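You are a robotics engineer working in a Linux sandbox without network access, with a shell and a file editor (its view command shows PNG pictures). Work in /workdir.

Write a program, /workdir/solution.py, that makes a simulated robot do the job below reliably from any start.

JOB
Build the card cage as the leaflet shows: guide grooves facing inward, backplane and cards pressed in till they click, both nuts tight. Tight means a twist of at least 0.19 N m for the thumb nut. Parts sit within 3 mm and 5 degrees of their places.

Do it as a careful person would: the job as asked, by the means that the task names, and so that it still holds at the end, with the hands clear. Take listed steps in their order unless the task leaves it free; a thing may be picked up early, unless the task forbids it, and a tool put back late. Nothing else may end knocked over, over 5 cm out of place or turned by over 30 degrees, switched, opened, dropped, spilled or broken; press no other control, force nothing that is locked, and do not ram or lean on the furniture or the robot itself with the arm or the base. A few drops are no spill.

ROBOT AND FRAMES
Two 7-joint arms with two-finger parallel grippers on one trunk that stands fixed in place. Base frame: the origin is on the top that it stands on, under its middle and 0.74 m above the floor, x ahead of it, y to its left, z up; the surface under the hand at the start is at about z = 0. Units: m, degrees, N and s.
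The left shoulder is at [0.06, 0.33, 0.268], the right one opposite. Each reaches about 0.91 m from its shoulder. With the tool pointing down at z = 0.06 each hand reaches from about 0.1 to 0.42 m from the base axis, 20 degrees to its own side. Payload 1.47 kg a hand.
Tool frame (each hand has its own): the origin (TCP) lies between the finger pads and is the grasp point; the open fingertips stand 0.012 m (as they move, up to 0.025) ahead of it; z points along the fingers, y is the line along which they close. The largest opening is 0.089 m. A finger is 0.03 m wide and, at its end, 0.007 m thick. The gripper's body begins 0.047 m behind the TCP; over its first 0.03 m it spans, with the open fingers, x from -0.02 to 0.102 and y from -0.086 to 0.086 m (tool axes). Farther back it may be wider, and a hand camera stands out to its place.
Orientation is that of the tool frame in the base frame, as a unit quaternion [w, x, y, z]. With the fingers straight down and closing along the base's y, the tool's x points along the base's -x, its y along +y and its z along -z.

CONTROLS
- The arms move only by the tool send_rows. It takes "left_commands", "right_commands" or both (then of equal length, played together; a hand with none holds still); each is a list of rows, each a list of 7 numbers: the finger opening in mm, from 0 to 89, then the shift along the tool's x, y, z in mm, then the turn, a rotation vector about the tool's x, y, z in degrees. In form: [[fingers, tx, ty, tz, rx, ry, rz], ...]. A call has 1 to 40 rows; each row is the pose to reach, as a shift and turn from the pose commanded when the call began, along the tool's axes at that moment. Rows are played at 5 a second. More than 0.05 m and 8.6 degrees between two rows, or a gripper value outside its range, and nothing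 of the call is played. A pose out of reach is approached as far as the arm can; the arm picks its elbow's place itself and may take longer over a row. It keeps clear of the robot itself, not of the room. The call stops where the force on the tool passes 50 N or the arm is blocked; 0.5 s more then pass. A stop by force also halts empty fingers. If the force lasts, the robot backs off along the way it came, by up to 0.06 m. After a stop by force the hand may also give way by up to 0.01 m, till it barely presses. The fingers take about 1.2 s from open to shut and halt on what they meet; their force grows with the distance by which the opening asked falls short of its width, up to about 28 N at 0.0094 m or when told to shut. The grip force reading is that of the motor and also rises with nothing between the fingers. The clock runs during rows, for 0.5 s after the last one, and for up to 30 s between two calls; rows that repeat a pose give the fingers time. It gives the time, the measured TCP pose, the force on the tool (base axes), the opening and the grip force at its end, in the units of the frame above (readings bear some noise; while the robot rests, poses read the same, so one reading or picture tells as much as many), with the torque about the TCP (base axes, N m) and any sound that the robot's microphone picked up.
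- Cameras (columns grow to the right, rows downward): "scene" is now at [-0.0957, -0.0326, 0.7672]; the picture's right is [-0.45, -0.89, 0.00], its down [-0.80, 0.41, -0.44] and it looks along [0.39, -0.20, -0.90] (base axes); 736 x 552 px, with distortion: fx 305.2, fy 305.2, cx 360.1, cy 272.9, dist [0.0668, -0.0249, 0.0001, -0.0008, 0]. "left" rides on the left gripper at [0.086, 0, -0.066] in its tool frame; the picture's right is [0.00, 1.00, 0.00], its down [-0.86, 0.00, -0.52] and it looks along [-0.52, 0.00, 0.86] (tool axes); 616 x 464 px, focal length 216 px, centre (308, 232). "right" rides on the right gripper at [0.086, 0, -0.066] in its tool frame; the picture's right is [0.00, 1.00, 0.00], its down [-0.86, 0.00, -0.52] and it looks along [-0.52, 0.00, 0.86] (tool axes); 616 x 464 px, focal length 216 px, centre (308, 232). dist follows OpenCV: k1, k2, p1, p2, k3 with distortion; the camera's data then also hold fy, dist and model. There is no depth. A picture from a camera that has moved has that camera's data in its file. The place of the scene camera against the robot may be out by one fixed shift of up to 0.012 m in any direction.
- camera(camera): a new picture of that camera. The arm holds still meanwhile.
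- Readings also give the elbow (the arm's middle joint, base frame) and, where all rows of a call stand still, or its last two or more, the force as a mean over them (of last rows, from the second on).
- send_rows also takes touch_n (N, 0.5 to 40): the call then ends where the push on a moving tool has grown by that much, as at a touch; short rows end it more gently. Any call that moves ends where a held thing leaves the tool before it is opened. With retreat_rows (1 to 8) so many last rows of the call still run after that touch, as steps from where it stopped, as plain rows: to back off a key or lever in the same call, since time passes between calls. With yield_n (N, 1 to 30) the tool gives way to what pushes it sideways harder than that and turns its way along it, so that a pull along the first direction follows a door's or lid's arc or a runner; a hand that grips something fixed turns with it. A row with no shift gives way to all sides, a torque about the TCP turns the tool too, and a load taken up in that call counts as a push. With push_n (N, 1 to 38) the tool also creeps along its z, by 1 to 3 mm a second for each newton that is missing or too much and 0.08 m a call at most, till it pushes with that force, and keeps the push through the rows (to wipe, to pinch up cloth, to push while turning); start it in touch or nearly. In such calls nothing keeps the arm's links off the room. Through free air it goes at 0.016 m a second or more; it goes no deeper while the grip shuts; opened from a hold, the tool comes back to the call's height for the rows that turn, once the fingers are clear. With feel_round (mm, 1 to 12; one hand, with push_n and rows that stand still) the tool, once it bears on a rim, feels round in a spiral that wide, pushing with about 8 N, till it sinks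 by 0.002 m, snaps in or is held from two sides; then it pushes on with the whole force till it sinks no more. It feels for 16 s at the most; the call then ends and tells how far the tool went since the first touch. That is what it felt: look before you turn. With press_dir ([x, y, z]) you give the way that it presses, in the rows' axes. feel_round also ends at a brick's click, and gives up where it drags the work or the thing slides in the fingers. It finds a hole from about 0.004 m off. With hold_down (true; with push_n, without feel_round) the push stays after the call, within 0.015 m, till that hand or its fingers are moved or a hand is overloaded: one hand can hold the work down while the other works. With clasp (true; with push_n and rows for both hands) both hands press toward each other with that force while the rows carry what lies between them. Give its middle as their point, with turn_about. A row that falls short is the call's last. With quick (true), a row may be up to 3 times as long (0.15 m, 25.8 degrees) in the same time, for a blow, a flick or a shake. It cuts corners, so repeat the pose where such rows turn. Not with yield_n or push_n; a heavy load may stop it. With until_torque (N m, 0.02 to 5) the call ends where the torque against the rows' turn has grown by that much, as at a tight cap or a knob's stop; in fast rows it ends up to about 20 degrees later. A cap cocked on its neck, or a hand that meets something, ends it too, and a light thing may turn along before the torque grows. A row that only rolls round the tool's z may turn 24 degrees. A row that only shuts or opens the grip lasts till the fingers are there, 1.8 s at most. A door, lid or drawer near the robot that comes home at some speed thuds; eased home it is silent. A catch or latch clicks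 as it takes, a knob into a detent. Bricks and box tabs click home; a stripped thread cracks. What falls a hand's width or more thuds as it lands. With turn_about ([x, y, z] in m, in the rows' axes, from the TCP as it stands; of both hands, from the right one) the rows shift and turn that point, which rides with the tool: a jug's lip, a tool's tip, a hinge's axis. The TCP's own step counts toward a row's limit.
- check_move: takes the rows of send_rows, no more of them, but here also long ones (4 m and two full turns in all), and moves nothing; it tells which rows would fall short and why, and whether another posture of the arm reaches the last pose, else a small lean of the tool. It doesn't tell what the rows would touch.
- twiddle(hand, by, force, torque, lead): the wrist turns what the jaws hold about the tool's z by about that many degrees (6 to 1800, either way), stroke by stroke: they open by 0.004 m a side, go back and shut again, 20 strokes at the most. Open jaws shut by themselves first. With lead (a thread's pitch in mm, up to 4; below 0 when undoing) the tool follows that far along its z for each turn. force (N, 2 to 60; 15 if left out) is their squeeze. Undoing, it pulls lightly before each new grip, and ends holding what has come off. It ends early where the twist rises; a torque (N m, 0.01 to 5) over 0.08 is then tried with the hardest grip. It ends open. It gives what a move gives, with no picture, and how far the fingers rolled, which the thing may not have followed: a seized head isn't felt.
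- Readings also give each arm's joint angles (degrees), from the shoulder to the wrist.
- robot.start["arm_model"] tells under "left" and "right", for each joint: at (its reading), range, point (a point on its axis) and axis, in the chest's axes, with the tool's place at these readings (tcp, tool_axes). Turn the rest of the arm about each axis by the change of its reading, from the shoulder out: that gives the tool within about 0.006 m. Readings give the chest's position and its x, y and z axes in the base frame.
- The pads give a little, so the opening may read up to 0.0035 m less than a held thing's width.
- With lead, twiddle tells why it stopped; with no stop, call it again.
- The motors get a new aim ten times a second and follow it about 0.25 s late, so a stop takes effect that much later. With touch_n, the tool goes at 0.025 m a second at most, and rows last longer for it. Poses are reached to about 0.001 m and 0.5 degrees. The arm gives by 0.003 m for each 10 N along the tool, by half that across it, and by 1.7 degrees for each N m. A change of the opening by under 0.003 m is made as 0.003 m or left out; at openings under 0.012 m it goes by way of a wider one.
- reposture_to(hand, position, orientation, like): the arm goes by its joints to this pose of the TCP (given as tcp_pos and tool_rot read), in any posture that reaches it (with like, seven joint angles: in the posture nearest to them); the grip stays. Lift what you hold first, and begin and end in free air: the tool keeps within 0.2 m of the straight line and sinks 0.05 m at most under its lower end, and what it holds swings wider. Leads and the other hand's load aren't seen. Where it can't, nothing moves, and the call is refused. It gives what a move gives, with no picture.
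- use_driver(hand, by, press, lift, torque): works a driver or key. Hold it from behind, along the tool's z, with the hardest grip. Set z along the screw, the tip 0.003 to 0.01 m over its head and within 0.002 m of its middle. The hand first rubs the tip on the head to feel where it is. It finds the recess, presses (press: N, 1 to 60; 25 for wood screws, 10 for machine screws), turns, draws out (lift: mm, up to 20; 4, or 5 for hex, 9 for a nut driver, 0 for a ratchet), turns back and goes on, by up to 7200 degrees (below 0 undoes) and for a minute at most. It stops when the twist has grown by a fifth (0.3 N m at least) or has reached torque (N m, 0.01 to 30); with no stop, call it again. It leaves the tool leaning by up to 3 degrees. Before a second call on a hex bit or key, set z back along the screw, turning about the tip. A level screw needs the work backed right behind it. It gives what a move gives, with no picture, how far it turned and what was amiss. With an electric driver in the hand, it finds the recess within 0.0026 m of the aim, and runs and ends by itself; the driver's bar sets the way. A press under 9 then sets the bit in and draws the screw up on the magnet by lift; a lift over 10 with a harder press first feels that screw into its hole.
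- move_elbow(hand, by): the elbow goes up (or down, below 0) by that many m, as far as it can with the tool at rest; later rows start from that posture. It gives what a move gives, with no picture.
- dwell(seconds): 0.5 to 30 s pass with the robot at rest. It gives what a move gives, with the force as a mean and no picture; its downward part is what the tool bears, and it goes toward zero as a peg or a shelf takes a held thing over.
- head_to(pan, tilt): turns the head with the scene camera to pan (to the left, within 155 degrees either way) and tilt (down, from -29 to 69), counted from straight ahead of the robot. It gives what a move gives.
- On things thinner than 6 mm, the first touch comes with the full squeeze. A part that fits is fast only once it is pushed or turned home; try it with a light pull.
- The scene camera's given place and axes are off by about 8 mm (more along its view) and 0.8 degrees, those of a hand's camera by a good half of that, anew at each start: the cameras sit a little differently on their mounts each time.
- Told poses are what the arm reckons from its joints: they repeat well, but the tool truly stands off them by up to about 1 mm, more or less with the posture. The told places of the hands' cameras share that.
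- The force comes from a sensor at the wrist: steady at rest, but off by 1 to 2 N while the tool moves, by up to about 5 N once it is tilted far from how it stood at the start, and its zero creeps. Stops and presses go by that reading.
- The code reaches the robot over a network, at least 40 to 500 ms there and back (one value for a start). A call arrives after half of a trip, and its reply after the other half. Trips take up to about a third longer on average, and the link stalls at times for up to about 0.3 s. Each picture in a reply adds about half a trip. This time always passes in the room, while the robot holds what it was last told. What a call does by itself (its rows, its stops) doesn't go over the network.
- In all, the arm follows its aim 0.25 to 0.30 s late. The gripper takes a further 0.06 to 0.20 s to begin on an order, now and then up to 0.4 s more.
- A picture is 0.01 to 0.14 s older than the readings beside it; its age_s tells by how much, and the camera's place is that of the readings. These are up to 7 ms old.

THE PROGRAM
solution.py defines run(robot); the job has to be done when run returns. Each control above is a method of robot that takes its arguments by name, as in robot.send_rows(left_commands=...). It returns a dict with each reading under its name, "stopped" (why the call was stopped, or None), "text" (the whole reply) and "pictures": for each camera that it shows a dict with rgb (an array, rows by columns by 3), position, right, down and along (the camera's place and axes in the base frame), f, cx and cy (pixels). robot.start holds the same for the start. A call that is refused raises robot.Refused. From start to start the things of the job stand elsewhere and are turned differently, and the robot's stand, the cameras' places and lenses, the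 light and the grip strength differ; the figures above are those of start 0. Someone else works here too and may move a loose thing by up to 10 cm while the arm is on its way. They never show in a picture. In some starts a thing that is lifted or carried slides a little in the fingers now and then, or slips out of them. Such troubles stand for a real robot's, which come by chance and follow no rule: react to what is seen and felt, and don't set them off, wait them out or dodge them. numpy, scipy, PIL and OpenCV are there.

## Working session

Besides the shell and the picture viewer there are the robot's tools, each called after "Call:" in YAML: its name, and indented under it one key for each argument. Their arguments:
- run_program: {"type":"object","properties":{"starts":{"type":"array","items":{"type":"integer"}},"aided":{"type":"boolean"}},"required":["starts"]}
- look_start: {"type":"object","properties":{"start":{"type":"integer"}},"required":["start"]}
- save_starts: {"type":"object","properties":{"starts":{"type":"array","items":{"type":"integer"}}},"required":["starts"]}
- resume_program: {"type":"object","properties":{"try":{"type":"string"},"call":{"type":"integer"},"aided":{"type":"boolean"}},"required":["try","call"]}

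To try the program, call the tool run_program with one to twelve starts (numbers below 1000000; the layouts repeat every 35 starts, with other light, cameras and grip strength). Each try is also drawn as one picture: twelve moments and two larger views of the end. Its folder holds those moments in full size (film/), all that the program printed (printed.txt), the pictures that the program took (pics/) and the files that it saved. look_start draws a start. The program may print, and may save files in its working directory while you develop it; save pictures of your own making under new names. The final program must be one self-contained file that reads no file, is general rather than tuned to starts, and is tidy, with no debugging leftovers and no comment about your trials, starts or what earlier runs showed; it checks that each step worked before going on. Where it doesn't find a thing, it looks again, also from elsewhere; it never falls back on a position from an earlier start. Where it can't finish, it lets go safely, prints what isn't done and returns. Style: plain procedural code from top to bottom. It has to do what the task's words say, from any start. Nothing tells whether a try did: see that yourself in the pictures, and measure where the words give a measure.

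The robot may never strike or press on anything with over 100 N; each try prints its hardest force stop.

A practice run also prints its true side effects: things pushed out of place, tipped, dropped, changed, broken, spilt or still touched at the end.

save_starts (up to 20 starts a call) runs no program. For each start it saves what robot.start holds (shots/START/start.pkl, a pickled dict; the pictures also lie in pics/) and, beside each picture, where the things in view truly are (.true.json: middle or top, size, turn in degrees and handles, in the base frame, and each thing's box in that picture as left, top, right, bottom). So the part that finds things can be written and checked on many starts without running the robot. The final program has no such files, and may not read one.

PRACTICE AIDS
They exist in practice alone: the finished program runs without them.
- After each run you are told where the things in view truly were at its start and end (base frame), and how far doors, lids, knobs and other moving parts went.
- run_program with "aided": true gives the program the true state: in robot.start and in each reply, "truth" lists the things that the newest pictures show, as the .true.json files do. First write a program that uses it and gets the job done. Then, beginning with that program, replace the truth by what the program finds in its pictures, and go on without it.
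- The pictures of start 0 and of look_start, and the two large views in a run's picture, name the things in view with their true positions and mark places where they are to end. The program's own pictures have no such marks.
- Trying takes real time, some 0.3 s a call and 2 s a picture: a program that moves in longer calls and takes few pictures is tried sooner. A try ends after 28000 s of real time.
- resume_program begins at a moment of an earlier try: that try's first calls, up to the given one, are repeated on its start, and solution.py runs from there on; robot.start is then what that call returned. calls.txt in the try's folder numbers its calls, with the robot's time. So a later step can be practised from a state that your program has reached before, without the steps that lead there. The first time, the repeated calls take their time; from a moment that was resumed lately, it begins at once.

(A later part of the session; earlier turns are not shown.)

```bash
cd /workdir && cat src/d_*.py src/e_*.py src/f_*.py
```

```text
# ---------------------------------------------------------------- what is known of the room
# Each thing has a shape and a pose; the pose counts from what it rides on: the bench (None), a thing or a hand.

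state = {}
things = {}


def put(name, T, base=None):
    """Notes that the thing is at this pose of the base frame and from now on rides on the base."""
    things[name].update(base=base, pose=inv(where(base)) @ T)


def where(name):
    if name is None:
        return np.eye(4)
    if name in HANDS:
        return state['tool'][name]
    return where(things[name]['base']) @ things[name]['pose']


def family(name):
    """The thing and all that rides on it."""
    return [name] + [member for other in things if things[other]['base'] == name for member in family(other)]


def blocks(T, boxes):
    """Boxes given in a frame, as the poses of their middles and their half sizes."""
    frames = np.repeat(T[None], len(boxes), 0)
    frames[:, :3, 3] = carry(T, boxes.mean(1))
    return frames, (boxes[:, 1] - boxes[:, 0]) / 2


def joined(parts):
    parts = list(parts) + [(np.zeros((0, 4, 4)), np.zeros((0, 3)))]
    return np.concatenate([part[0] for part in parts]), np.concatenate([part[1] for part in parts])


def solids(names):
    return joined(blocks(where(name), things[name]['shape']['boxes']) for name in names)


def overlap(ours, theirs, margin):
    """Whether any of our blocks comes nearer than the margin to any of theirs (by separating axes)."""
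    (A, a), (B, b) = ours, theirs
    span = B[None, :, :3, 3] - A[:, None, :3, 3]
    extent = np.einsum('nij,nj->ni', abs(A[:, :3, :3]), a)[:, None] + np.einsum('nij,nj->ni', abs(B[:, :3, :3]), b)
    i, j = np.nonzero((abs(span) < extent + margin).all(2))
    U, V = A[i, :3, :3].transpose(0, 2, 1), B[j, :3, :3].transpose(0, 2, 1)
    axes = np.concatenate([U, V, unit(np.cross(U[:, :, None], V[:, None] + 1e-6)).reshape(-1, 9, 3)], 1)
    gaps = abs(np.einsum('nki,ni->nk', axes, span[i, j]))
    for W, half in ((U, a[i]), (V, b[j])):
        gaps -= np.einsum('nkm,nm->nk', abs(np.einsum('nki,nmi->nkm', axes, W)), half)
    return bool((gaps.max(1) < margin).any())


# ---------------------------------------------------------------- pictures

MOUNT = pose(86.45, 0, -66.1, ry=-31.147) @ pose(rz=90)


def slopes_of(rgb):
    smooth = cv2.GaussianBlur(rgb.astype(np.float32), (0, 0), 0.6)
    return [cv2.Scharr(smooth, -1, dx, 1 - dx, scale=1 / 32) for dx in (1, 0)]


def make_view(hand, picture, gap):
    camera = np.eye(4)
    camera[:3, :3] = Rotation.from_matrix(np.array([picture[k] for k in ('right', 'down', 'along')]).T).as_matrix()
    camera[:3, 3] = np.array(picture['position']) * 1000
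    return {'hand': hand, 'camera': camera, 'tool': camera @ inv(MOUNT), 'gap': gap, 'rgb': picture['rgb'],
            'slopes': slopes_of(picture['rgb']), 'f': picture['f'], 'centre': np.array([picture['cx'], picture['cy']]) - 0.5}


def eye(view):
    """The camera's true pose: the told one, corrected for how it sits on its mount."""
    return view['camera'] @ state['mount'][view['hand']]


def project(view, X):
    return X[..., :2] / np.maximum(X[..., 2:], 1.0) * view['f'] + view['centre']


def in_picture(view, pixels, margin):
    return (pixels > margin).all(-1) & (pixels < np.array(view['rgb'].shape[1::-1]) - 1 - margin).all(-1)


def hidden(origin, points, frames, halves):
    """Which sight lines from the origin to the points pass through one of the blocks."""
    start = np.einsum('bi,bij->bj', origin - frames[:, :3, 3], frames[:, :3, :3]).astype(np.float32)
    near, far = 0.0, 1.0
    for k in range(3):
        ray = ((points - origin) @ frames[:, :3, k].T).astype(np.float32) + 1e-6
        a, b = (-halves[:, k] - start[:, k]).astype(np.float32) / ray, (halves[:, k] - start[:, k]).astype(np.float32) / ray
        near, far = np.maximum(near, np.minimum(a, b)), np.minimum(far, np.maximum(a, b))
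    return (near < far).any(1)


def visible_edges(name, view):
    """The edge samples of a thing and its riders that the view should show, in the thing's frame."""
    members, T, origin = family(name), where(name), eye(view)[:3, 3]
    rows = []
    for member in members:
        U, edges = where(member), things[member]['shape']['edges']
        rows.append(np.c_[carry(U, edges[:, :3]), edges[:, 3:6] @ U[:3, :3].T, edges[:, 6:9] @ U[:3, :3].T, edges[:, 9:]])
    point, along, normal, shade, radius = np.split(np.concatenate(rows), [3, 6, 9, 10], axis=1)
    sight = unit(origin - point)
    point = point + np.nan_to_num(radius) * unit(np.cross(along, sight))
    seen = ((normal * sight).sum(1) > 0.1) | ~normal.any(1)
    seen &= ~np.isnan(radius[:, 0]) | ((np.cross(along, normal) * sight).sum(1) < 0.1)
    seen &= (abs((along * sight).sum(1)) < 0.97) & in_picture(view, project(view, carry(inv(eye(view)), point)), 4)
    seen = np.flatnonzero(seen & ((point - origin) @ eye(view)[:3, 2] > 25))
    own, others = solids(members), solids(other for other in things if other not in members)
    screens = [(own[0], own[1] - 0.2)]
    if name != 'fingers':
        screens += [(others[0], others[1] + 1.0), blocks(view['tool'], gripper_boxes(view['gap'])[1:])]
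    seen = seen[~hidden(origin, point[seen] + 1.5 * sight[seen], *joined(screens))]
    return carry(inv(T), point[seen]), along[seen] @ T[:3, :3], shade[seen, 0]


def trace(view, T, samples, reach):
    """Looks across each sample for edges in the picture.

    Returns their weights and offsets (pixels), and how the offsets change with the thing's and the camera's pose.
    """
    point, along, shade = samples
    U = inv(eye(view)) @ T
    X = carry(U, point)
    pixel = project(view, X)
    tangent = unit(project(view, X + along @ U[:3, :3].T) - pixel)
    across = np.c_[tangent[:, 1], -tangent[:, 0]]
    steps = np.arange(-2 * reach - 1, 2 * reach + 2) / 2
    at = (pixel[:, None] + steps[:, None] * across[:, None]).astype(np.float32)
    gx, gy = (cv2.remap(slope, at, None, cv2.INTER_CUBIC) for slope in view['slopes'])
    rise = gx * across[:, None, :1] + gy * across[:, None, 1:]
    strength = np.sqrt((rise ** 2).mean(2))
    a, b, c = strength[:, :-2], strength[:, 1:-1], strength[:, 2:]
    lighter = np.where(shade[:, None] > 0, rise[..., 0], rise.sum(2))
    square = ((rise ** 2).sum(2) > 0.8 * (gx ** 2 + gy ** 2).sum(2)) & (lighter * shade[:, None] >= 0)
    weight = np.where((b >= a) & (b > c) & (b > 2) & square[:, 1:-1], b / (b + 5), 0)
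    offset = steps[1:-1] + 0.25 * (a - c) / np.minimum(a - 2 * b + c, -1e-3)
    g = np.c_[across * view['f'], -(across * (pixel - view['centre'])).sum(1)] / X[:, 2:]
    h = g @ U[:3, :3]
    return weight, offset, np.c_[h, np.radians(np.cross(point, h))], -np.c_[g, np.radians(np.cross(X, g))]


def fit(pairs, spreads, mount_spread=(0,) * 6, search=True):
    """Moves things, and the camera on its mount, till their edges lie on those in the pictures.

    pairs lists (thing, view); spreads gives for each thing how unsure its six freedoms are, in its own axes.
    Returns the share of the edge samples that were matched.
    """
    names, hand = list(spreads), pairs[0][1]['hand']
    spread = np.r_[np.ravel([spreads[name] for name in names]), mount_spread] + 1e-4
    total, chance = np.zeros(len(spread)), np.random.default_rng(0)
    for stage, width in enumerate((1.0, 0.35) * search + (0, 0, 0, 0)):
        if stage in (0, 2):
            samples = [visible_edges(name, view) for name, view in pairs]
        weights, offsets, slopes, reach = [], [], [], 24 if width else 4
        for (name, view), some in zip(pairs, samples):
            if len(some[0]):
                weight, offset, by_thing, by_mount = trace(view, where(name), some, reach)
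                slope = np.zeros((len(weight), len(spread)))
                slope[:, 6 * names.index(name):][:, :6], slope[:, -6:] = by_thing, by_mount
                weights.append(weight), offsets.append(offset), slopes.append(slope)
        if sum(map(len, weights)) < 12:
            return 0.0
        weight, offset, slope = np.concatenate(weights), np.concatenate(offsets), np.concatenate(slopes)
        if width:
            step = best_shift(weight, slope, spread * width, chance)
        else:
            scale = (1.5, 1.0, 0.7, 0.6)[stage - 2 * search]
            weight = weight / (1 + (offset / scale) ** 2) ** 2
            nearest = np.arange(len(weight)), weight.argmax(1)
            weight, offset = weight[nearest], offset[nearest]
            normal = slope.T @ (slope * weight[:, None]) + np.diag(spread ** -2)
            step = np.linalg.solve(normal, slope.T @ (weight * offset) - total / spread ** 2)
        total += step
        for k, name in enumerate(names):
            things[name]['pose'] = things[name]['pose'] @ pose(*step[6 * k:6 * k + 6])
        state['mount'][hand] = state['mount'][hand] @ pose(*step[-6:])
    return float(np.mean((weight > 0) & (abs(offset - slope @ step) < 0.9)))


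def best_shift(weight, slope, spread, chance):
    """Of many random changes of pose, the one that lays most samples on edges."""
    some = chance.permutation(len(weight))[:600]
    weight, slope = weight[some], slope[some]
    shifts = chance.normal(size=(3000, len(spread))) * spread * chance.uniform(0.3, 1.3, (3000, 1))
    blur = 1.2 + 0.3 * np.sqrt((slope ** 2 @ spread ** 2).mean())
    cells = np.arange(weight.shape[1])
    merit = np.minimum(weight @ np.exp(-0.5 * ((cells[:, None] - cells) / blur) ** 2), 0.8)
    cell = np.clip(np.rint(2 * shifts @ slope.T).astype(int) + len(cells) // 2, 0, len(cells) - 1)
    return shifts[merit[np.arange(len(some)), cell].sum(1).argmax()]


# ---------------------------------------------------------------- finding things by their colours
# Ranges of brightness, warmth and greenness, as logarithms against the colour of the mat.

PAINT = {'mat': ((-0.6, -0.14, -0.08), (0.35, 0.15, 0.08)), 'black': ((-4, -0.1, -0.2), (-0.55, 0.8, 0.12)),
         'steel': ((-0.7, 0.18, -0.1), (0.7, 0.52, 0.06)), 'white': ((-0.1, 0.3, -0.1), (1.2, 0.8, 0.1)),
         'red': ((-1.0, 0.9, -1.5), (0.5, 4, -0.2)), 'green': ((-0.9, -0.3, 0.25), (0.4, 0.6, 1.5)),
         'blue': ((-0.8, -2.5, -0.4), (0.5, -0.25, 0.1)), 'yellow': ((-0.7, 0.85, 0.08), (0.7, 4, 1.2))}
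CELL = 4.0
MAP_CORNER, MAP_SIZE = np.array([-200, -1000]), (290, 500)
CORNERS = np.array([(x, y, z) for x in (-1, 1) for y in (-1, 1) for z in (-1, 1)], float)


def painted(view, colour):
    """Where the picture has that colour, as ones and zeros."""
    if colour.startswith('not '):
        return 1 - painted(view, colour[4:])
    if 'tones' not in view:
        rgb = cv2.GaussianBlur(view['rgb'].astype(np.float32), (0, 0), 0.7) + 6
        upper = rgb[:260:4, ::4].reshape(-1, 3)
        blueness = upper[:, 2] / upper[:, 0]
        low, high = np.percentile(blueness, [78, 95])
        r, g, b = cv2.split(np.log(rgb / np.median(upper[(blueness >= low) & (blueness <= high)], 0)))
        view['tones'] = cv2.merge([(r + g + b) / 3, r - b, g - (r + b) / 2])
    ranges = [PAINT[c] for c in (COLOURS if colour == 'vivid' else [colour])]
    return np.max([cv2.inRange(view['tones'], np.array(low), np.array(high)) for low, high in ranges], 0) / np.float32(255)


def outlook(view, screens):
    """How well each pixel shows the bench: best straight down, not at all behind the gripper or the screens."""
    E = eye(view)
    rows, columns = np.indices(view['rgb'].shape[:2], np.float32)
    x, y = (columns - view['centre'][0]) / view['f'], (rows - view['centre'][1]) / view['f']
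    steep = -(E[2, 0] * x + E[2, 1] * y + E[2, 2]) / np.sqrt(1 + x * x + y * y)
    weight = (np.maximum(steep, 0) ** 2 * (400 / E[2, 3]) ** 2).astype(np.float32)
    for frame, half in zip(*joined([screens, blocks(view['tool'], gripper_boxes(view['gap'])[1:])])):
        X = carry(inv(E) @ frame, CORNERS * half)
        cuts = [a + (b - a) * (10 - a[2]) / (b[2] - a[2]) for a in X[X[:, 2] < 10] for b in X[X[:, 2] > 10]]
        if (X[:, 2] > 10).any():
            pixels = project(view, np.array([*X[X[:, 2] > 10], *cuts]))
            cv2.fillConvexPoly(weight, cv2.convexHull(np.rint(pixels).astype(np.int32)), 0)
    return weight


def colour_maps(views, wanted, corner, size, screens):
    """Plans of the bench, one for each (colour, height): the share of the views that show the colour there."""
    shown, seen = np.full((2, len(wanted), size[1], size[0]), 0.03, np.float32)
    shown *= 0.2
    for view in views:
        weight, U = outlook(view, screens), inv(eye(view))
        K = np.array([[view['f'], 0, view['centre'][0]], [0, view['f'], view['centre'][1]], [0, 0, 1]])
        for k, (colour, z) in enumerate(wanted):
            H = K @ U[:3] @ np.array([[CELL, 0, corner[0]], [0, CELL, corner[1]], [0, 0, z], [0, 0, 1]])
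            for plan, picture in ((shown[k], weight * painted(view, colour)), (seen[k], weight)):
                plan += cv2.warpPerspective(picture, H, tuple(size), flags=cv2.INTER_LINEAR | cv2.WARP_INVERSE_MAP)
    return shown / seen


def likely_places(name, views, middle, reach, ignored=()):
    """The free poses on the bench, within reach (x, y) of the middle, at which the thing's colours fit best."""
    groups = things[name]['shape']['colours']
    frames, halves = solids(other for other in things if other not in (*family(name), *ignored))
    border = int(max(np.linalg.norm(points, axis=1).max() for _, _, points in groups) / CELL) + 2
    half = np.ceil(np.array(reach) / CELL).astype(int)
    corner = np.array(middle) - (half + border) * CELL
    maps = colour_maps(views, [group[:2] for group in groups], corner, 2 * (half + border) + 1, (frames, halves + 4))
    yaws = np.arange(0, things[name]['symmetry'], 5.0)
    score = np.ones((len(yaws), 2 * half[1] + 1, 2 * half[0] + 1), np.float32)
    for plan, (_, _, points) in zip(maps, groups):
        for layer, yaw in zip(score, yaws):
            cells = np.rint(points @ pose(rz=yaw)[:2, :2].T / CELL).astype(int) + border
            layer *= sum(plan[j:j + layer.shape[0], i:i + layer.shape[1]] for i, j in cells) / len(cells)
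    places = []
    for _ in range(8):
        k, j, i = np.unravel_index(score.argmax(), score.shape)
        match, T = score[k, j, i] ** (1 / len(groups)), pose(*corner + CELL * (np.array([i, j]) + border), rz=yaws[k])
        core = things[name]['shape']['boxes'][:1] + [(7, 7, 0), (-7, -7, 0)]
        if match > 0.55 and not overlap(blocks(T, core), (frames, halves), -1) and (name != 'spot' or is_open(T)):
            places.append((match, T))
        score[abs(wrap(yaws - yaws[k])) < 30, max(j - 7, 0):j + 8, max(i - 7, 0):i + 8] = 0
    return [place for place in places[:5] if place[0] > 0.85 * places[0][0]]


def clearest(name, views, count):
    """The views that show most of the thing, all from one hand."""
    def worth(view):
        return len(visible_edges(name, view)[0]) / np.linalg.norm(where(name)[:3, 3] - view['camera'][:3, 3]) ** 2
    views = sorted(views, key=worth, reverse=True)
    return [view for view in views if view['hand'] == views[0]['hand']][:count]


def find(name, views, middle=(300, 0), reach=(560, 920), least=0.5):
    """Searches the views for the thing and leaves it at the best place; tells whether it is really there."""
    before, results = things[name]['pose'], [(0.0, 0.0, None)]
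    for colour_match, T in likely_places(name, views, middle, reach):
        put(name, T)
        pairs = [(name, view) for view in clearest(name, views, 3)]
        fit(pairs, {name: (6, 6, 0, 0, 0, 2.5)})
        results.append((colour_match, fit(pairs, {name: (2, 2, 1.5, 0.3, 0.3, 1)}), where(name)))
        _log('   cand', name, twist(where(name))[[0, 1, 5]], round(colour_match, 2), round(results[-1][1], 2))
    _, edge_match, T = max(results, key=lambda result: result[0] + result[1])
    things[name]['pose'] = T if edge_match > least else before
    return edge_match > least


GUIDES = [f'guide {k + 1}' for k in range(8)]
CARDS = [f'{colour} card' for colour in COLOURS]
NUTS = ['first nut', 'second nut']
NOWHERE = pose(z=-5000)


def list_things():
    def add(name, its_shape, T=NOWHERE, base=None, symmetry=360):
        things[name] = {'shape': its_shape, 'pose': T, 'base': base, 'origin': (base, T), 'symmetry': symmetry,
                        'tried': [], 'seated': False}

    things.clear()
    add('trunk', shape([], round_boxes(0, 62, 52) + [box(-22, 0, 60, 132, 216, 70), box(-55, 0, 132, 800, 150, 70)]), pose())
    for hand in HANDS:
        add(hand + ' column', shape([], round_boxes(0, 330, 66)), pose(*SHOULDER[hand][:2]))
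    add('leaflet', easel_shape())
    add('sheet', sheet_shape(), pose(z=4, rx=60), 'leaflet')
    add('rack', rack_shape())
    for name, x, connector in zip(CARDS, RACK_SLOTS, CONNECTORS):
        add(name, card_shape(*connector), pose(x, 0, 4), 'rack')
    add('holder', holder_shape(), symmetry=180)
    for k, name in enumerate(GUIDES):
        add(name, guide_shape(), pose(rz=180 * (k // 4)) @ pose(SLOTS[k % 4], 26, 4.4), 'holder')
    add('spot', shape([], []))
    add('cage', cage_shape())
    add('backplane', board_shape())
    add('bar', bar_shape(), symmetry=180)
    for name in NUTS:
        add(name, nut_shape(), symmetry=1)


def recolour_cage():
    """Sets the spots of colour by which the cage is found to what has been built into it."""
    tops = {name: things[name]['pose'][:2, 3] for name in family('cage')[1:]}
    guides, cards = ([tops[name] + (0, y) for name in names if name in tops for y in ys]
                     for names, ys in ((GUIDES, (-3, 3)), (CARDS, (-10, 0, 10))))
    sockets = [(x, y) for x in SLOTS for y in (-52, 52) if all(np.hypot(*(top - (x, y))) > 5 for top in guides)]
    groups = [('black', 26, sockets), ('white', 95, [] if cards else guides), ('vivid', 116, cards)]
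    things['cage']['shape']['colours'] = [(colour, z, np.array(points)) for colour, z, points in groups if points] + [
        spots('not mat', 3, range(-105, 106, 35), (-58, 0, 58)), spots('not mat', 76, (-113, 113), (-58, -20, 20, 58)),
        surround(270, 190)]


def calibrate(views, names):
    """Finds how a camera sits on its mount, from the fingers and from things that it saw from several sides.

    The fingers stand out dark when the brightest of all the pictures is taken at each pixel.
    """
    fingers = {**views[0], 'slopes': slopes_of(np.max([view['rgb'] for view in views], 0))}
    things['fingers'] = {'shape': fingers_shape(fingers['gap']), 'pose': fingers['tool'], 'base': None}
    spreads = {'fingers': (0,) * 6, **{name: (3, 3, 1, 0.2, 0.2, 1.5) for name in names}}
    pairs = [('fingers', fingers)] * (6 if names else 1) + [(name, view) for name in names for view in views]
    for shift, turn in [(1, 0.4)] * 4 if names else [(6, 0), (3, 0), (1, 0)]:
        for name in names:
            fit([(name, view) for view in clearest(name, views, 3)], {name: (2, 2, 1.5, 0, 0, 0.7)})
        fit(pairs, spreads, (shift, shift, shift, turn, turn, turn + 0.1), search=not names)
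    del things['fingers']
```

```bash
cd /workdir && cat src/g_*.py src/h_*.py
```

```text
# ---------------------------------------------------------------- choosing grips and ways
# For each kind of part, where it can be held: the place of the fingertips (x, y, z), the heading of the hand,
# the part's width there, and what speaks against that grip.

HOLDS = {'backplane': [(x, y, 3.6, 90, 12.2, 2 if abs(x) < 40 else 45) for x, (y, _) in zip(SLOTS, CONNECTORS)],
         'guide': [(0, 0, 67, 90, 14, 0), (0, 0, 67, 0, 12, 12)],
         'card': [(0, 0, 83.6, 90, 12.6, 0), (0, 0, 83.6, 0, 33.5, 25)],
         'bar': [(0, y, 3.5, 90, 16, abs(y) / 2) for y in (0, -40, 40, -82, 82)],
         'nut': [(0, 0, 3, 90, 24.8, 0)]}
LEANS = (0, -10, 10, -20, 20, -30, 30, -45, -55)
# For a part that lies on its side: the point (along the part, above the mat) for the edge of slanting fingertips,
# and the places along the part for upright fingers.
LYING_HOLDS = {'guide': (70, 7, (44, 14, 74)), 'card': (85.5, 16.5, (99,)), 'nut': (4, 12.5, (9,))}
CLEARANCE = 14.0
CRUISE = 150.0
BERTH = {'trunk': 4, 'leaflet': 10, 'sheet': 10}


def kind(name):
    return next(word for word in name.split() if word in HOLDS)


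def load_of(hand):
    return next((name for name in things if things[name]['base'] == hand), None)


def obstacles(*ignored):
    """All that a hand must keep clear of."""
    parts = [blocks(pose(), box(0, 0, -50, 0, 4000, 4000)[None])]
    for name in things:
        if name not in ignored and 'column' not in name:
            frames, halves = solids([name])
            parts.append((frames, halves + BERTH.get(name, 0)))
    return joined(parts)


def hand_blocks(gap, name=None, grip=None):
    """The gripper, with some room round all but its pads, and the part in that grip, in the tool frame."""
    frames, halves = blocks(pose(), gripper_boxes(gap))
    parts = [(frames, halves + np.array([5, 5, 3, 0, 2, 2, 0, 2, 2])[:, None])]
    return joined(parts + ([blocks(inv(grip), things[name]['shape']['boxes'])] if name else []))


def raised(T, hand_parts, floor=CRUISE):
    """The pose lifted till all of the hand and its load is above the floor."""
    frames = T @ hand_parts[0]
    lowest = (frames[:, 2, 3] - (abs(frames[:, 2, :3]) * hand_parts[1]).sum(1)).min()
    return moved(T, (0, 0, max(floor - lowest, 0)))


def meets_column(hand, T, parts):
    """Whether the hand's parts come too near a column; that of the other arm has its bulky joints on top."""
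    frames, heights, wrist = T @ parts[0], np.arange(0, 340, 12.0), carry(T, (0, 0, -200))
    for side in HANDS:
        if np.linalg.norm(wrist[:2] - SHOULDER[side][:2]) < (130 if side == hand else 200):
            return True
        axis = np.c_[np.tile(SHOULDER[side][:2], (len(heights), 1)), heights]
        inside = np.einsum('nki,nij->nkj', axis - frames[:, None, :3, 3], frames[:, :3, :3])
        distance = np.linalg.norm(np.maximum(abs(inside) - parts[1][:, None], 0), axis=2)
        if (distance < np.where((heights > 150) & (side != hand), 118, 72)).any():
            return True
    return False


def strain(hand, T, gap, room, name=None, grip=None):
    """How hard it is for the arm to come straight down to the pose; infinite where it can't."""
    if T[2, 2] > -0.45:
        return np.inf
    gripper, loaded = hand_blocks(gap), hand_blocks(gap, name, grip)
    top, worst = raised(T, loaded), 0.0
    for share in (0, 1, 0.25, 0.5, 0.75):
        U = moved(T, share * (top[:3, 3] - T[:3, 3]))
        joints = posture(hand, U)
        if joints is None or meets_column(hand, U, gripper):
            return np.inf
        if joints[3] > 165 and (abs(joints[4]) > 50 or joints[5] < 5):  # the hand would fold up against the arm
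            return np.inf
        if overlap((U @ gripper[0], gripper[1]), room, 0.8 + 6 * (share == 1)):
            return np.inf
        distance = bearing(hand, U)[0]
        cramp = abs(joints[2]) / 3 + abs(joints[6]) / 30 + max(joints[3] - 172, 0) * abs(joints[4]) / 12
        worst = max(worst, cramp + max(270 - distance, distance - 560, 0) / 10)
    return worst


def is_upright(name):
    return bool(where(name)[2, 2] > 0.5)


def is_lying(name):
    return bool(abs(where(name)[2, 2]) <= 0.5)


def upturn(name):
    """The turn that stands the part on its head, in the same room."""
    return pose(z=things[name]['shape']['boxes'][:, 1, 2].max(), rx=180)


def grips_of(name):
    """The tool poses in the part's frame by which it can be held: (cost, pose, width), the easiest first."""
    grips, stand = [], pose() if is_upright(name) else upturn(name)
    for x, y, z, heading, width, cost in HOLDS[kind(name)]:
        for lean in LEANS:
            for turn in (0, 180):
                G = downward(x, y, 0, heading + turn, lean) @ pose(np.clip(-0.3 * lean, -9, 9), 0, -fingertip(width))
                corners = carry(G, [(side * 15, 0, fingertip(width)) for side in (1, -1)])
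                grips.append((cost + abs(lean), stand @ moved(G, (0, 0, z - corners[:, 2].min())), width))
    return sorted(grips, key=lambda grip: grip[0])


def lying_grips(name):
    """The same for a part that lies on its side: slanting from its top end, to turn it upright, or from above."""
    T, (along, height, places), grips = where(name), LYING_HOLDS[kind(name)], []
    ground = where('spot' if things[name]['base'] == 'spot' else None)
    U = inv(ground) @ T
    ground = ground @ pose(*U[:2, 3], 0, rz=np.degrees(np.arctan2(U[1, 2], U[0, 2])))
    width = next(width for *_, heading, width, _ in HOLDS[kind(name)] if abs((T @ pose(rz=heading))[2, 1]) < 0.5)
    for cost, heading, lean in ((0, 0, -60), (0, 0, -45), (15, 180, 30)):
        G = ground @ downward(along, 0, height, heading, lean)
        grips.append((cost, G @ pose((1.5 - height + 15 * abs(G[2, 0])) / G[2, 0], 0, -fingertip(width))))
    grips += [(20, ground @ downward(x, 0, 2.5 + fingertip(width), heading)) for x in places for heading in (0, 180)]
    return [(cost, inv(T) @ G, width) for cost, G in grips]


def alike(name, T):
    """The poses in which the part lies just as at T."""
    if abs(T[2, 2]) <= 0.5:
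        return [T]
    return [T @ pose(rz=turn) for turn in range(0, 360, max(things[name]['symmetry'], 30))]


def plan(name, goals, lift=0.0):
    """The easiest way to bring the part to one of the goals; its cost is infinite if there is none.

    lift is how far above the goal the hand lets go. A grip that was tried before counts as harder.
    """
    room, best = obstacles(name), {'cost': np.inf}
    for number, (cost, grip, width) in enumerate(lying_grips(name) if is_lying(name) else grips_of(name)):
        if cost > best['cost']:
            break
        opening = width + CLEARANCE
        for hand in HANDS:
            take, T = min(((strain(hand, T @ grip, opening, room, name, grip), T) for T in alike(name, where(name))),
                          key=lambda choice: choice[0])
            for goal in goals if take < np.inf else []:
                give = strain(hand, moved(goal @ grip, (0, 0, lift)), opening, room, name, grip)
                total = cost + take + give + 6 * (hand in state['parked']) + 12 * things[name]['tried'].count((hand, number))
                if total < best['cost']:
                    best = dict(cost=total, hand=hand, start=T, goal=goal, grip=grip, width=width, number=number)
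    return best


def is_hemmed_in(name):
    """Whether a loose part can't be picked up any more once the cage is filled."""
    things['filling'] = {'shape': shape([], [box(0, 0, 0, 110, 150, 126)]), 'pose': np.eye(4), 'base': 'cage'}
    cost = plan(name, alike(name, where(name)))['cost']
    del things['filling']
    return cost == np.inf


def mat_about(T, boxes, margin):
    """How surely the first look round showed mat at points under and about the boxes; 0.2 where the kit hid it."""
    axes = np.linspace(boxes[:, 0].min(0) - margin, boxes[:, 1].max(0) + margin, 11).T
    points = carry(T, np.stack(np.meshgrid(*axes), -1).reshape(-1, 3))
    i, j = np.clip(np.rint((points[:, :2] - MAP_CORNER) / CELL).astype(int), 0, np.array(MAP_SIZE) - 1).T
    return state['mat'][j, i]


def is_bare(T, boxes):
    return mat_about(T, boxes, 15).min() > 0.45


def is_open(T):
    """Whether a hand may come down at this place: clear of the mat's border and of all that isn't part of the kit."""
    return (mat_about(T, np.zeros((1, 2, 3)), 110) > 0.12).mean() > 0.85


def plan_via(name, rest, onward):
    """A way to a bare spot of the mat, on which the part is to rest in this pose; onward() is the cost from there."""
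    before, boxes = dict(things[name]), things[name]['shape']['boxes']
    room, lying = solids(other for other in things if other != name), rest[2, 2] < 0.5
    stops = [pose(x, y, 0, rz=turn) @ rest for x in range(130, 531, 30) for y in range(-540, 541, 30)
             for turn in range(0, 360 if lying else min(things[name]['symmetry'], 180), 45)]
    stops = [T for T in stops if is_bare(T, boxes) and not overlap(blocks(T, boxes), room, 22)]
    stops.sort(key=lambda T: max(bearing(hand, T)[0] for hand in HANDS) + np.linalg.norm(T[:2, 3] - (330, 0)))
    choices, count = [], 300 if lying else 60
    lift = 8 * (name in NUTS and lying != is_lying(name)) + 12 * (name in GUIDES and lying and not is_lying(name))
    for T in stops[:30] + stops[30::2 * (len(stops) // count // 2) + 1]:
        ends = alike(name, T) + [T @ pose(rz=180)] * (not lying)
        first = plan(name, ends, lift)
        if first['cost'] < np.inf:
            put(name, first['goal'])
            choices.append({**first, 'cost': first['cost'] + onward() + 30, 'relay': True})
            things[name].update(before)
        if sum(choice['cost'] < np.inf for choice in choices) == 3:
            break
    return min(choices + [{'cost': np.inf}], key=lambda choice: choice['cost'])


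def plan_relay(name, goals, lift):
    """A way to stand the part on a spot from which it can go on to the goals."""
    return plan_via(name, pose(), lambda: np.inf if is_hemmed_in(name) else plan(name, goals, lift)['cost'])


def plan_turn(name, goals):
    """A way to lay a fallen part on its side so that it can then be stood up or, if it is a card, go to the goals."""
    def onward():
        standing = [pose(*where(name)[:2, 3], rz=turn) for turn in range(0, 360, 45)]
        return plan(name, goals if name in CARDS else standing)['cost']
    return plan_via(name, things[name]['pose'] if is_lying(name) else rests(name)[-1][1][-1], onward)


def plan_roll():
    """How to push the bar at its upper edge with shut fingers: cost, hand, and where the push begins and ends."""
    room, choices = obstacles('bar'), []
    for side in (0, 180):
        for y, heading in ((y, heading) for y in (0, -35, 35, -70, 70) for heading in (90, -90)):
            push = [where('spot') @ pose(rz=side) @ downward(x, y, 13 + fingertip(0), heading) for x in (-19, 2)]
            choices += [(max(strain(hand, T, 0, room) for T in push) + abs(y) / 2, hand, push) for hand in HANDS]
    return min(choices, key=lambda choice: choice[0])


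def plan_shift():
    """How to slide the chassis so far off the arms' columns that a hand can turn the nuts: hand, grip and shift.

    Returns None if there is no need or no way.
    """
    def leeway(T):
        return min(bearing(hand, T @ pose(*stud))[0] for hand in HANDS for stud in STUDS)

    T, others = where('cage'), solids(name for name in things if name not in family('cage'))
    grips = [downward(x, y, 17 + fingertip(18), turn) for x in SLOTS[1:3] for y in (-52, 52) for turn in (0, 180)]
    for length in range(3, 43, 3) if leeway(T) < 150 else ():
        shifts = [carry(pose(rz=direction), (length, 0, 0)) for direction in range(0, 360, 15)]
        choices = [(strain(hand, T @ grip, 32, obstacles()) + strain(hand, moved(T, shift) @ grip, 32, obstacles('cage'))
                    + 6 * (hand in state['parked']) - grip[1, 3] / 10, hand, grip, shift)
                   for shift in shifts if leeway(moved(T, shift)) > 156 and np.linalg.norm(T[:3, 3] + shift - state['home']) < 43
                   if not overlap(blocks(moved(T, shift), things['cage']['shape']['boxes']), others, 6)
                   for hand in HANDS for grip in grips]
        if any(choice[0] < np.inf for choice in choices):
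            return min(choices, key=lambda choice: choice[0])[1:]
    return None


def seats(name):
    """The poses in the cage's frame at which a part may end."""
    if name == 'backplane':
        return [pose(z=14)]
    if name == 'bar':
        return [pose(0, 30, 103, rz=turn) for turn in (90, -90)]
    if name in CARDS:
        return [pose(SLOTS[CARDS.index(name)], 0, 21)]
    if name in NUTS:
        return alike(name, pose(*STUDS[NUTS.index(name)], 115))
    count = sum(things[guide]['base'] == 'cage' for guide in GUIDES if guide != name)
    return [pose(rz=180 * (count // 4)) @ pose(SLOTS[count % 4], 52, 9)]


# ---------------------------------------------------------------- moving the arms
# Whatever goes amiss raises a RuntimeError, upon which the step is tried anew.

SIDE = {'left': 1, 'right': -1}
HIGH = 330.0


def reading(hand):
    T = np.eye(4)
    T[:3, :3] = Rotation.from_quat(np.roll(state['reply'][hand + '_tool_rot'], -1)).as_matrix()
    T[:3, 3] = np.array(state['reply'][hand + '_tcp_pos']) * 1000
    return T


def sensed(hand, what):
    return np.array(state['reply'][f'{hand}_{what}'], float)


def gap_of(hand):
    return 1000 * float(sensed(hand, 'finger_gap'))


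def aim_of(hand):
    return state['aim'][hand]


def note_reply(reply):
    state['reply'] = reply
    state['clicks'] += 'snap' in reply['text']
    for hand in HANDS:
        state['tool'][hand] = reading(hand)


def use(control, **arguments):
    """Uses a control that moves the robot; returns why it was stopped, or ''."""
    try:
        note_reply(getattr(state['robot'], control)(**arguments))
    except state['robot'].Refused as refusal:
        raise RuntimeError(f'{control} was refused: {refusal}')
    return state['reply']['stopped'] or ''


def look(hand):
    """A picture from the hand's camera, whose told place is freed of its mean offset from the arm's readings."""
    view = make_view(hand, state['robot'].camera(camera=hand)['pictures'][hand], gap_of(hand))
    state['offsets'][hand].append(reading(hand)[:3, 3] - view['tool'][:3, 3])
    for key in ('camera', 'tool'):
        view[key] = moved(view[key], np.mean(state['offsets'][hand][-12:], 0))
    state['tool'][hand] = view['tool']
    return view


def move(hand, *way, gap=None, rests=0, turn=8.0, **forces):
    """Takes the tool along straight lines through these poses; tells whether a touch (touch_n) stopped it."""
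    state['gap'][hand] = state['gap'][hand] if gap is None else gap
    start = state['aim'][hand]
    path = [start]
    for T in way:
        corner, change = path[-1], twist(inv(path[-1]) @ T)
        count = int(max(np.linalg.norm(change[:3]) / 45, np.linalg.norm(change[3:]) / turn)) + 1
        path += [corner @ pose(*change * (k + 1) / count) for k in range(count)]
    rows = [[float(state['gap'][hand]), *twist(inv(start) @ T).tolist()] for T in path[len(way) > 0:] + path[-1:] * rests]
    stop = use('send_rows', **{hand + '_commands': rows}, **forces)
    short = 'out of reach' in state['reply']['text']
    state['aim'][hand] = reading(hand) if stop or short else path[-1]
    if short or (stop and not ('touch_n' in forces and 'the force on the tool' in stop)):
        raise RuntimeError(stop or f'the {hand} arm does not reach')
    return bool(stop)


def swing(hand, T):
    """Takes the tool to the pose by the arm's joints, with the elbow raised first if it finds no way."""
    joints = posture(hand, T)
    if joints is None:
        raise RuntimeError(f'the {hand} arm does not reach')
    order = dict(hand=hand, position=(T[:3, 3] / 1000).tolist(), like=joints.tolist(),
                 orientation=np.roll(Rotation.from_matrix(T[:3, :3]).as_quat(), 1).tolist())
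    try:
        stop = use('reposture_to', **order)
    except RuntimeError:
        move(hand, moved(aim_of(hand), (0, 0, 20)))
        stop = use('move_elbow', hand=hand, by=0.2) or use('reposture_to', **order)
    state['aim'][hand] = reading(hand) if stop else T
    if stop:
        raise RuntimeError(stop)


def loaded_hand(hand):
    name = load_of(hand)
    return hand_blocks(gap_of(hand), name, name and inv(things[name]['pose']))


def rise(hand, gap=None):
    """Lifts the hand straight up, gently at first, to where it can travel."""
    start = aim_of(hand)
    height = raised(start, loaded_hand(hand))[2, 3] - start[2, 3]
    if height > 1 or gap is not None:
        move(hand, *[moved(start, (0, 0, z)) for z in (4, 12, 26) if z < height], moved(start, (0, 0, height)), gap=gap)


def clashes(hand, way, limit):
    """At how many places the hand would come too near something on this way; counts no further than the limit."""
    parts, room, joints, count = loaded_hand(hand), obstacles(load_of(hand)), sensed(hand, 'joint angles'), 0
    for T in way:
        start, joints = joints, posture(hand, T)
        if joints is None:
            return np.inf
        for share in np.linspace(0, 1, 3 + int(abs(joints - start).max() / 3))[1:-1]:
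            U = tool_at(hand, start + share * (joints - start))
            count += overlap((U @ parts[0], parts[1]), room, 5) or meets_column(hand, U, parts)
            if count >= limit:
                return count
    return count


def find_way(hand, T, direct):
    """The poses by which the hand gets to T with the fewest clashes: directly, if it may, or by a way round."""
    start = aim_of(hand)
    ends = [bearing(hand, U)[1] for U in (start, T)]
    low, high = (230, min(ends) - 25, 260, -160), (480, max(ends) + 25, 420, 160)
    ways = [[T]] + [[moved(U, (0, 0, z)) for U in (start, T)] + [T] for z in (40, 90)] if direct else []
    ways += [[upright(hand, *state['chance'].uniform(low, high)) for _ in range(1 + k // 60)] + [T] for k in range(160)]
    fewest, best = np.inf, [T]
    for way in ways:
        count = clashes(hand, way, fewest)
        if count < fewest:
            fewest, best = count, way
        if count == 0:
            break
    _log('   way round', len(best), fewest) if len(best) > 1 or fewest else 0
    return best


def travel(hand, T):
    """Brings the hand through free air to the pose, by another way where the arm refuses one."""
    if np.linalg.norm(twist(inv(aim_of(hand)) @ T)) < 15:
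        move(hand, T, rests=1)
        return
    for refusals in range(4):
        try:
            for U in find_way(hand, T, refusals == 0):
                swing(hand, U)
            return
        except RuntimeError as trouble:
            if refusals == 3 or 'refused' not in str(trouble):
                raise


def park(hand):
    """Draws the arm in and puts it away on its own side."""
    travel(hand, upright(hand, 210, bearing(hand, aim_of(hand))[1], HIGH))
    swing(hand, upright(hand, 210, 105 * SIDE[hand], HIGH))
    swing(hand, upright(hand, 380, 105 * SIDE[hand], HIGH))
    state['parked'].add(hand)


def go(hand, T):
    """Brings the hand to the pose, with the other arm out of its way."""
    for other in HANDS:
        if other != hand and other not in state['parked']:
            park(other)
    if hand in state['parked']:
        swing(hand, upright(hand, 210, 105 * SIDE[hand], HIGH))
        swing(hand, upright(hand, 210, bearing(hand, T)[1], HIGH))
        state['parked'].remove(hand)
    travel(hand, T)
```

```bash
cd /workdir && cat src/i_*.py
```

```text
# ---------------------------------------------------------------- keeping track of things

SURE = 0.4  # the share of matched edges from which a thing counts as seen


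def is_known(name):
    return where(name)[2, 3] > NOWHERE[2, 3] / 2


def is_near(A, B, shift, turn):
    change = twist(inv(A) @ B)
    return np.linalg.norm(change[:3]) < shift and np.linalg.norm(change[3:]) < turn


def name_cards(views):
    """Tells the cards in the rack apart by the colours of their handles."""
    corner = where('rack')[:2, 3] - 25 * CELL
    maps = colour_maps(views, [(colour, 99) for colour in COLOURS], corner, (51, 51), joined([]))
    handles = carry(where('rack'), [(x, y, 0) for x in RACK_SLOTS for y in (-10, 0, 10)])
    i, j = np.rint((handles[:, :2] - corner) / CELL).astype(int).T
    for name, slot in zip(CARDS, linear_sum_assignment(-maps[:, j, i].reshape(4, 4, 3).sum(2))[1]):
        things[name]['pose'] = pose(RACK_SLOTS[slot], 0, 4)


def look_round(hand, distance, direction, rolls):
    views = []
    for roll in rolls:
        go(hand, upright(hand, distance, direction, HIGH, roll))
        views.append(look(hand))
    return views


def look_over(T, rolls=(-120, 0, 120)):
    """Pictures from above a place, with the hand that is nearest to it."""
    hand = min(HANDS, key=lambda side: bearing(side, T)[0] + 100 * (side in state['parked']))
    distance, direction = bearing(hand, T)
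    return look_round(hand, np.clip(distance, 250, 520), direction, rolls)


def lookouts():
    """The places from above which all of the bench can be seen."""
    places = [where(name) for name in ('rack', 'holder', 'cage') if is_known(name)]
    return places + [upright(hand, 300, direction, 0) for hand in HANDS for direction in (0, -70 * SIDE[hand])]


def seek(names, views=()):
    """Looks down from above where the things were, and then elsewhere, till they are found."""
    views = list(views)
    places = [where(name) for name in names if is_known(name)]
    for name in names:
        put(name, NOWHERE)
    for T in places + lookouts():
        views += look_over(T)
        if all([is_known(name) or find(name, views[-9:]) for name in names]):
            return views
    raise RuntimeError('not found: ' + ', '.join(name for name in names if not is_known(name)))


def survey():
    """Looks round with each hand, learns how its camera sits, and finds all the things."""
    list_things()
    views, state['mount'] = {}, {hand: np.eye(4) for hand in HANDS}
    for hand in HANDS[::-1]:
        views[hand] = look_round(hand, 300, -37 * SIDE[hand], range(-150, 151, 60))
        calibrate(views[hand], [])
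    both = views['left'] + views['right']
    found = [name for name in ('rack', 'holder', 'cage', 'backplane') if find(name, both, least=0.3)]
    for hand in HANDS:
        calibrate(views[hand], found)
    for name in found:
        put(name, NOWHERE)
    missing = [name for name in ('rack', 'holder', 'cage', 'backplane', 'leaflet', 'bar', *NUTS) if not find(name, both)]
    _log('survey: missing', missing, 'mounts', [twist(state['mount'][hand]) for hand in HANDS])
    missing = [name for name in missing if name != 'leaflet']
    both = seek(missing, both) if missing else both
    name_cards(both)
    state['home'] = where('cage')[:3, 3]
    state['mat'] = colour_maps(both, [('mat', 1)], MAP_CORNER, MAP_SIZE, solids(things))[0]


def refit(name, view, shift):
    """Corrects the place of a thing that stands on the bench, known to about that shift; returns the match."""
    T = where(name)
    put(name, T if name == 'spot' else flat(T))
    match = fit([(name, view)], {name: (shift, shift, 0.8, 0, 0, 0.4 * shift)}, search=shift > 2)
    _log('   refit', name, round(match, 2), twist(inv(T) @ where(name)), _error(name))
    if match < SURE:
        put(name, T)
    return match


def refit_rider(name, view, spreads):
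    """Corrects the pose of a part against the thing in which it stands; returns the match."""
    T = where(name)
    match = fit([(name, view)], {name: spreads}, search=max(spreads) > 2)
    _log('   rider', name, round(match, 2), twist(inv(T) @ where(name)), _error(name))
    return match


def support(views, T, samples):
    """How strongly the pictures show an edge at each sample."""
    traces = [trace(view, T, samples, 3) for view in views]
    return np.mean([(weight * np.exp(-0.5 * (offset / 1.2) ** 2)).max(1) for weight, offset, _, _ in traces], 0)


def refit_slide(name, views, pivot, guesses):
    """Tries whether the part has slid upright and tipped about the pivot's x, by about these (mm, degrees).

    Only a change that the pictures clearly bear out is taken.
    """
    start = best = where(name)
    base, samples = things[name]['base'], visible_edges(name, views[0])
    slope = trace(views[0], start, samples, 1)[2]
    for slide, tip in guesses:
        things['pivot'] = {'shape': shape([], []), 'pose': pivot, 'base': None}
        put(name, start, 'pivot')
        fit([('pivot', view) for view in views], {'pivot': (0.1, 0.3, slide, tip + 0.05, 0.05, 0.05)})
        telling = abs(slope @ twist(inv(best) @ where(name))) > 2
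        gain = (support(views, where(name), samples) - support(views, best, samples))[telling].sum() / (telling.sum() + 8)
        risen = base in HANDS and where('pivot')[2, 3] > pivot[2, 3] + 1
        if gain > (0.22 if tip else 0.17) + 0.15 * risen:
            best = where(name)
            _log('   SLID', name, round(gain, 2), telling.sum(), twist(inv(pivot) @ where('pivot'))[1:4], _error(name))
    put(name, best, base)
    del things['pivot']


def refit_load(hand, view, earlier=()):
    """Looks whether the part has slid down or tipped between the pads since it was gripped.

    Earlier pictures, which show it against another background, help to tell its edges from others.
    """
    name, T = load_of(hand), where(hand)
    views = [view] + [{**other, 'camera': view['camera'], 'tool': view['tool']} for other in earlier]
    pads = pose(*carry(T, (0, 0, fingertip(gap_of(hand)) - 8)), rz=np.degrees(np.arctan2(T[1, 1], T[0, 1])))
    things[name]['pose'] = things[name]['gripped']
    refit_slide(name, views, pads, ((3, 0), (8, 0), (3, 3), (8, 8)))
    _log('   load', _error(name))


def is_in_place(name, view):
    """Looks whether a loose thing still lies where it was; if it does not, finds where it has gone."""
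    T, match = where(name), refit(name, view, 4)
    if match < 0.55 or name == 'bar':
        if not find(name, [view], T[:2, 3], (130, 130), least=max(match, 0.5)) and match < SURE:
            rise(view['hand'])
            seek([name])
            return False
    step = things[name]['symmetry']
    put(name, where(name) @ pose(rz=step * round(wrap(yaw_of(T) - yaw_of(where(name))) / step)))
    return is_near(T, where(name), 10, 6)


def rests(name):
    """How a part may come to rest on a spot: the spots of colour, and the poses that show them."""
    colours = things[name]['shape']['colours']
    ways = [(colours, [pose(rz=turn) for turn in range(0, 180, 30 if name in GUIDES else 180)])]
    if name in GUIDES:
        ways.append(([spots('white', 14, range(-36, 37, 12), (-2, 2)), surround(116, 40, 'not white')],
                     [pose(-44, 0, z, ry=90) @ pose(rz=turn) for z, turn in ((7, 0), (6, -90))]))
    if name == 'bar':
        ways = [(colours, [pose(), pose(-6, 0, 8, ry=90)])]
    if name in NUTS:
        ways = [(colours, [pose(), upturn(name)]),
                ([spots('yellow', 17, (-3, 3), (-5, 5)), surround(50, 56)],
                 [pose(z=12.5, rz=turn) @ pose(-9, ry=90) @ pose(rz=90) for turn in range(0, 360, 15)])]
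    if name in CARDS:
        ways = [([spots('not mat', 8, (-33, 24), (-44, -34, 34, 44)), spots('vivid', 16, (40, 44), (-10, 0, 10)),
                  spots('mat', 8, (-48, 44), (-48, -40, 40, 48)), surround(124, 130)],
                 [pose(z=z, ry=tilt) @ pose(z=-48.5, rz=turn) for z, tilt, turn in ((8.7, 88, 0), (6.2, 83, 180))])]
    return ways


def fit_rest(name, views, T, poses):
    """Leaves the part on the spot near T, in that of the poses which the views bear out best; returns the match.

    The spot is flat on the mat unless the part clearly rests on something.
    """
    results = []
    for rest in poses:
        for start, loose in ((flat(T), 0), (moved(T, (0, 0, max(7 - T[2, 3], 0))), 1)):
            put('spot', start)
            things[name].update(base='spot', pose=rest)
            pairs = [('spot', view) for view in clearest('spot', views, 4)]
            fit(pairs, {'spot': (5, 5, 7 * loose, 2 * loose, 5 * loose, 5)})
            match = fit(pairs, {'spot': (1, 1, 0.7 + loose, 0.3 + loose, 0.3 + loose, 1)})
            results.append((match - 0.08 * loose + 0.05 * min(where('spot')[2, 3] + 1.5, 0), where('spot'), rest))
    _log('   rest', name, np.array([result[0] for result in results]), twist(T)[[0, 1, 5]])
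    match, things['spot']['pose'], things[name]['pose'] = max(results, key=lambda result: result[0])
    return match


def find_groove(name, views):
    """Of the poses in which a guide fills the same room, takes that whose groove shows best in the views."""
    def evidence(T):
        things[name]['pose'] = T
        seen = [(view, visible_edges(name, view)) for view in views]
        return sum((support([view], where(name), samples) - 0.2).sum() for view, samples in seen if len(samples[0]))

    whole = things[name]['shape']
    choices = [things[name]['pose'] @ end @ pose(rz=turn) for end in (pose(), upturn(name)) for turn in (0, 180)]
    things[name]['shape'] = groove_shape()
    _log('   groove', np.array([evidence(T) for T in choices]))
    things[name].update(pose=max(choices, key=evidence), shape=whole)


def top_of(name):
    return carry(where(name), things[name]['shape']['boxes'].reshape(-1, 3))[:, 2].max()


def look_closely(name):
    """Pictures of a part on its spot from as low as a hand gets, from up to four sides."""
    room, poses = obstacles(name), {hand: [] for hand in HANDS}
    for hand in HANDS:
        for heading in range(0, 360, 90):
            side = flat(where('spot')) @ pose(rz=heading)
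            heights = [side @ downward(-30, 0, top_of(name) + z, 0) for z in (35, 70, 110, 150)]
            poses[hand] += [T for T in heights if strain(hand, T, 70, room) < np.inf
                            and bearing(hand, T)[0] > 250 - T[2, 3] / 2][:1]
    hand, views = max(HANDS, key=lambda side: len(poses[side]) - 0.5 * (side in state['parked'])), []
    for T in poses[hand]:
        go(hand, raised(T, hand_blocks(70)))
        move(hand, T, gap=70, rests=2)
        views.append(look(hand))
        rise(hand)
    return views


def search(name, near):
    """Looks for a fallen part near a place and then all over the bench, and finds out how it rests."""
    for rider in family('spot')[1:]:
        put(rider, where(rider))
    views, ground = [], ['holder'] * (name in GUIDES + NUTS)
    for place, reach in [(near, 160)] + [(T, 400) for T in [near] + lookouts()]:
        put(name, NOWHERE)
        views += look_over(place, (-120, 0, 120) if reach < 400 else (-60, 60, 150))
        finds = []
        for things['spot']['shape']['colours'], poses in rests(name):
            for colour_match, T in likely_places('spot', views[-6:], place[:2, 3], (reach, reach), ground):
                match = fit_rest(name, views[-6:], T, poses[:3])
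                finds += [(colour_match + match, where('spot'), things[name]['pose'])] * (match > 0.4)
        if finds:
            _, T, rest = max(finds, key=lambda one: one[0])
            put('spot', T)
            things[name].update(base='spot', pose=rest)
            close = look_closely(name) or views[-3:]
            if fit_rest(name, close, T, [rest for _, poses in rests(name) for rest in poses]) > 0.55:
                if name in GUIDES:
                    find_groove(name, close)
                _log('FOUND', name, twist(where(name)), _error(name))
                return
    put(name, NOWHERE)
    raise RuntimeError(f'the {name} is not found')


def locate(name, places, near):
    """Finds a part that has got away: at one of the places (base, pose), or else on the mat."""
    for base, T in places:
        put(name, NOWHERE)
        views = look_over(where(base) @ T)
        for view in views:
            refit(base, view, 3)
        results = []
        for spreads in ((1, 1, 1, 1, 1, 1), (2, 3, 4, 3, 2, 2), (3, 5, 10, 6, 3, 3)):
            things[name].update(base=base, pose=T)
            results.append((fit([(name, view) for view in views], {name: spreads}), things[name]['pose']))
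            _log('   locate', name, base, round(results[-1][0], 2), twist(inv(T) @ things[name]['pose']), _error(name))
        match, things[name]['pose'] = max(results, key=lambda result: result[0] + 0.05 * (result is results[0]))
        if match > 0.5:
            return
    search(name, near)
```

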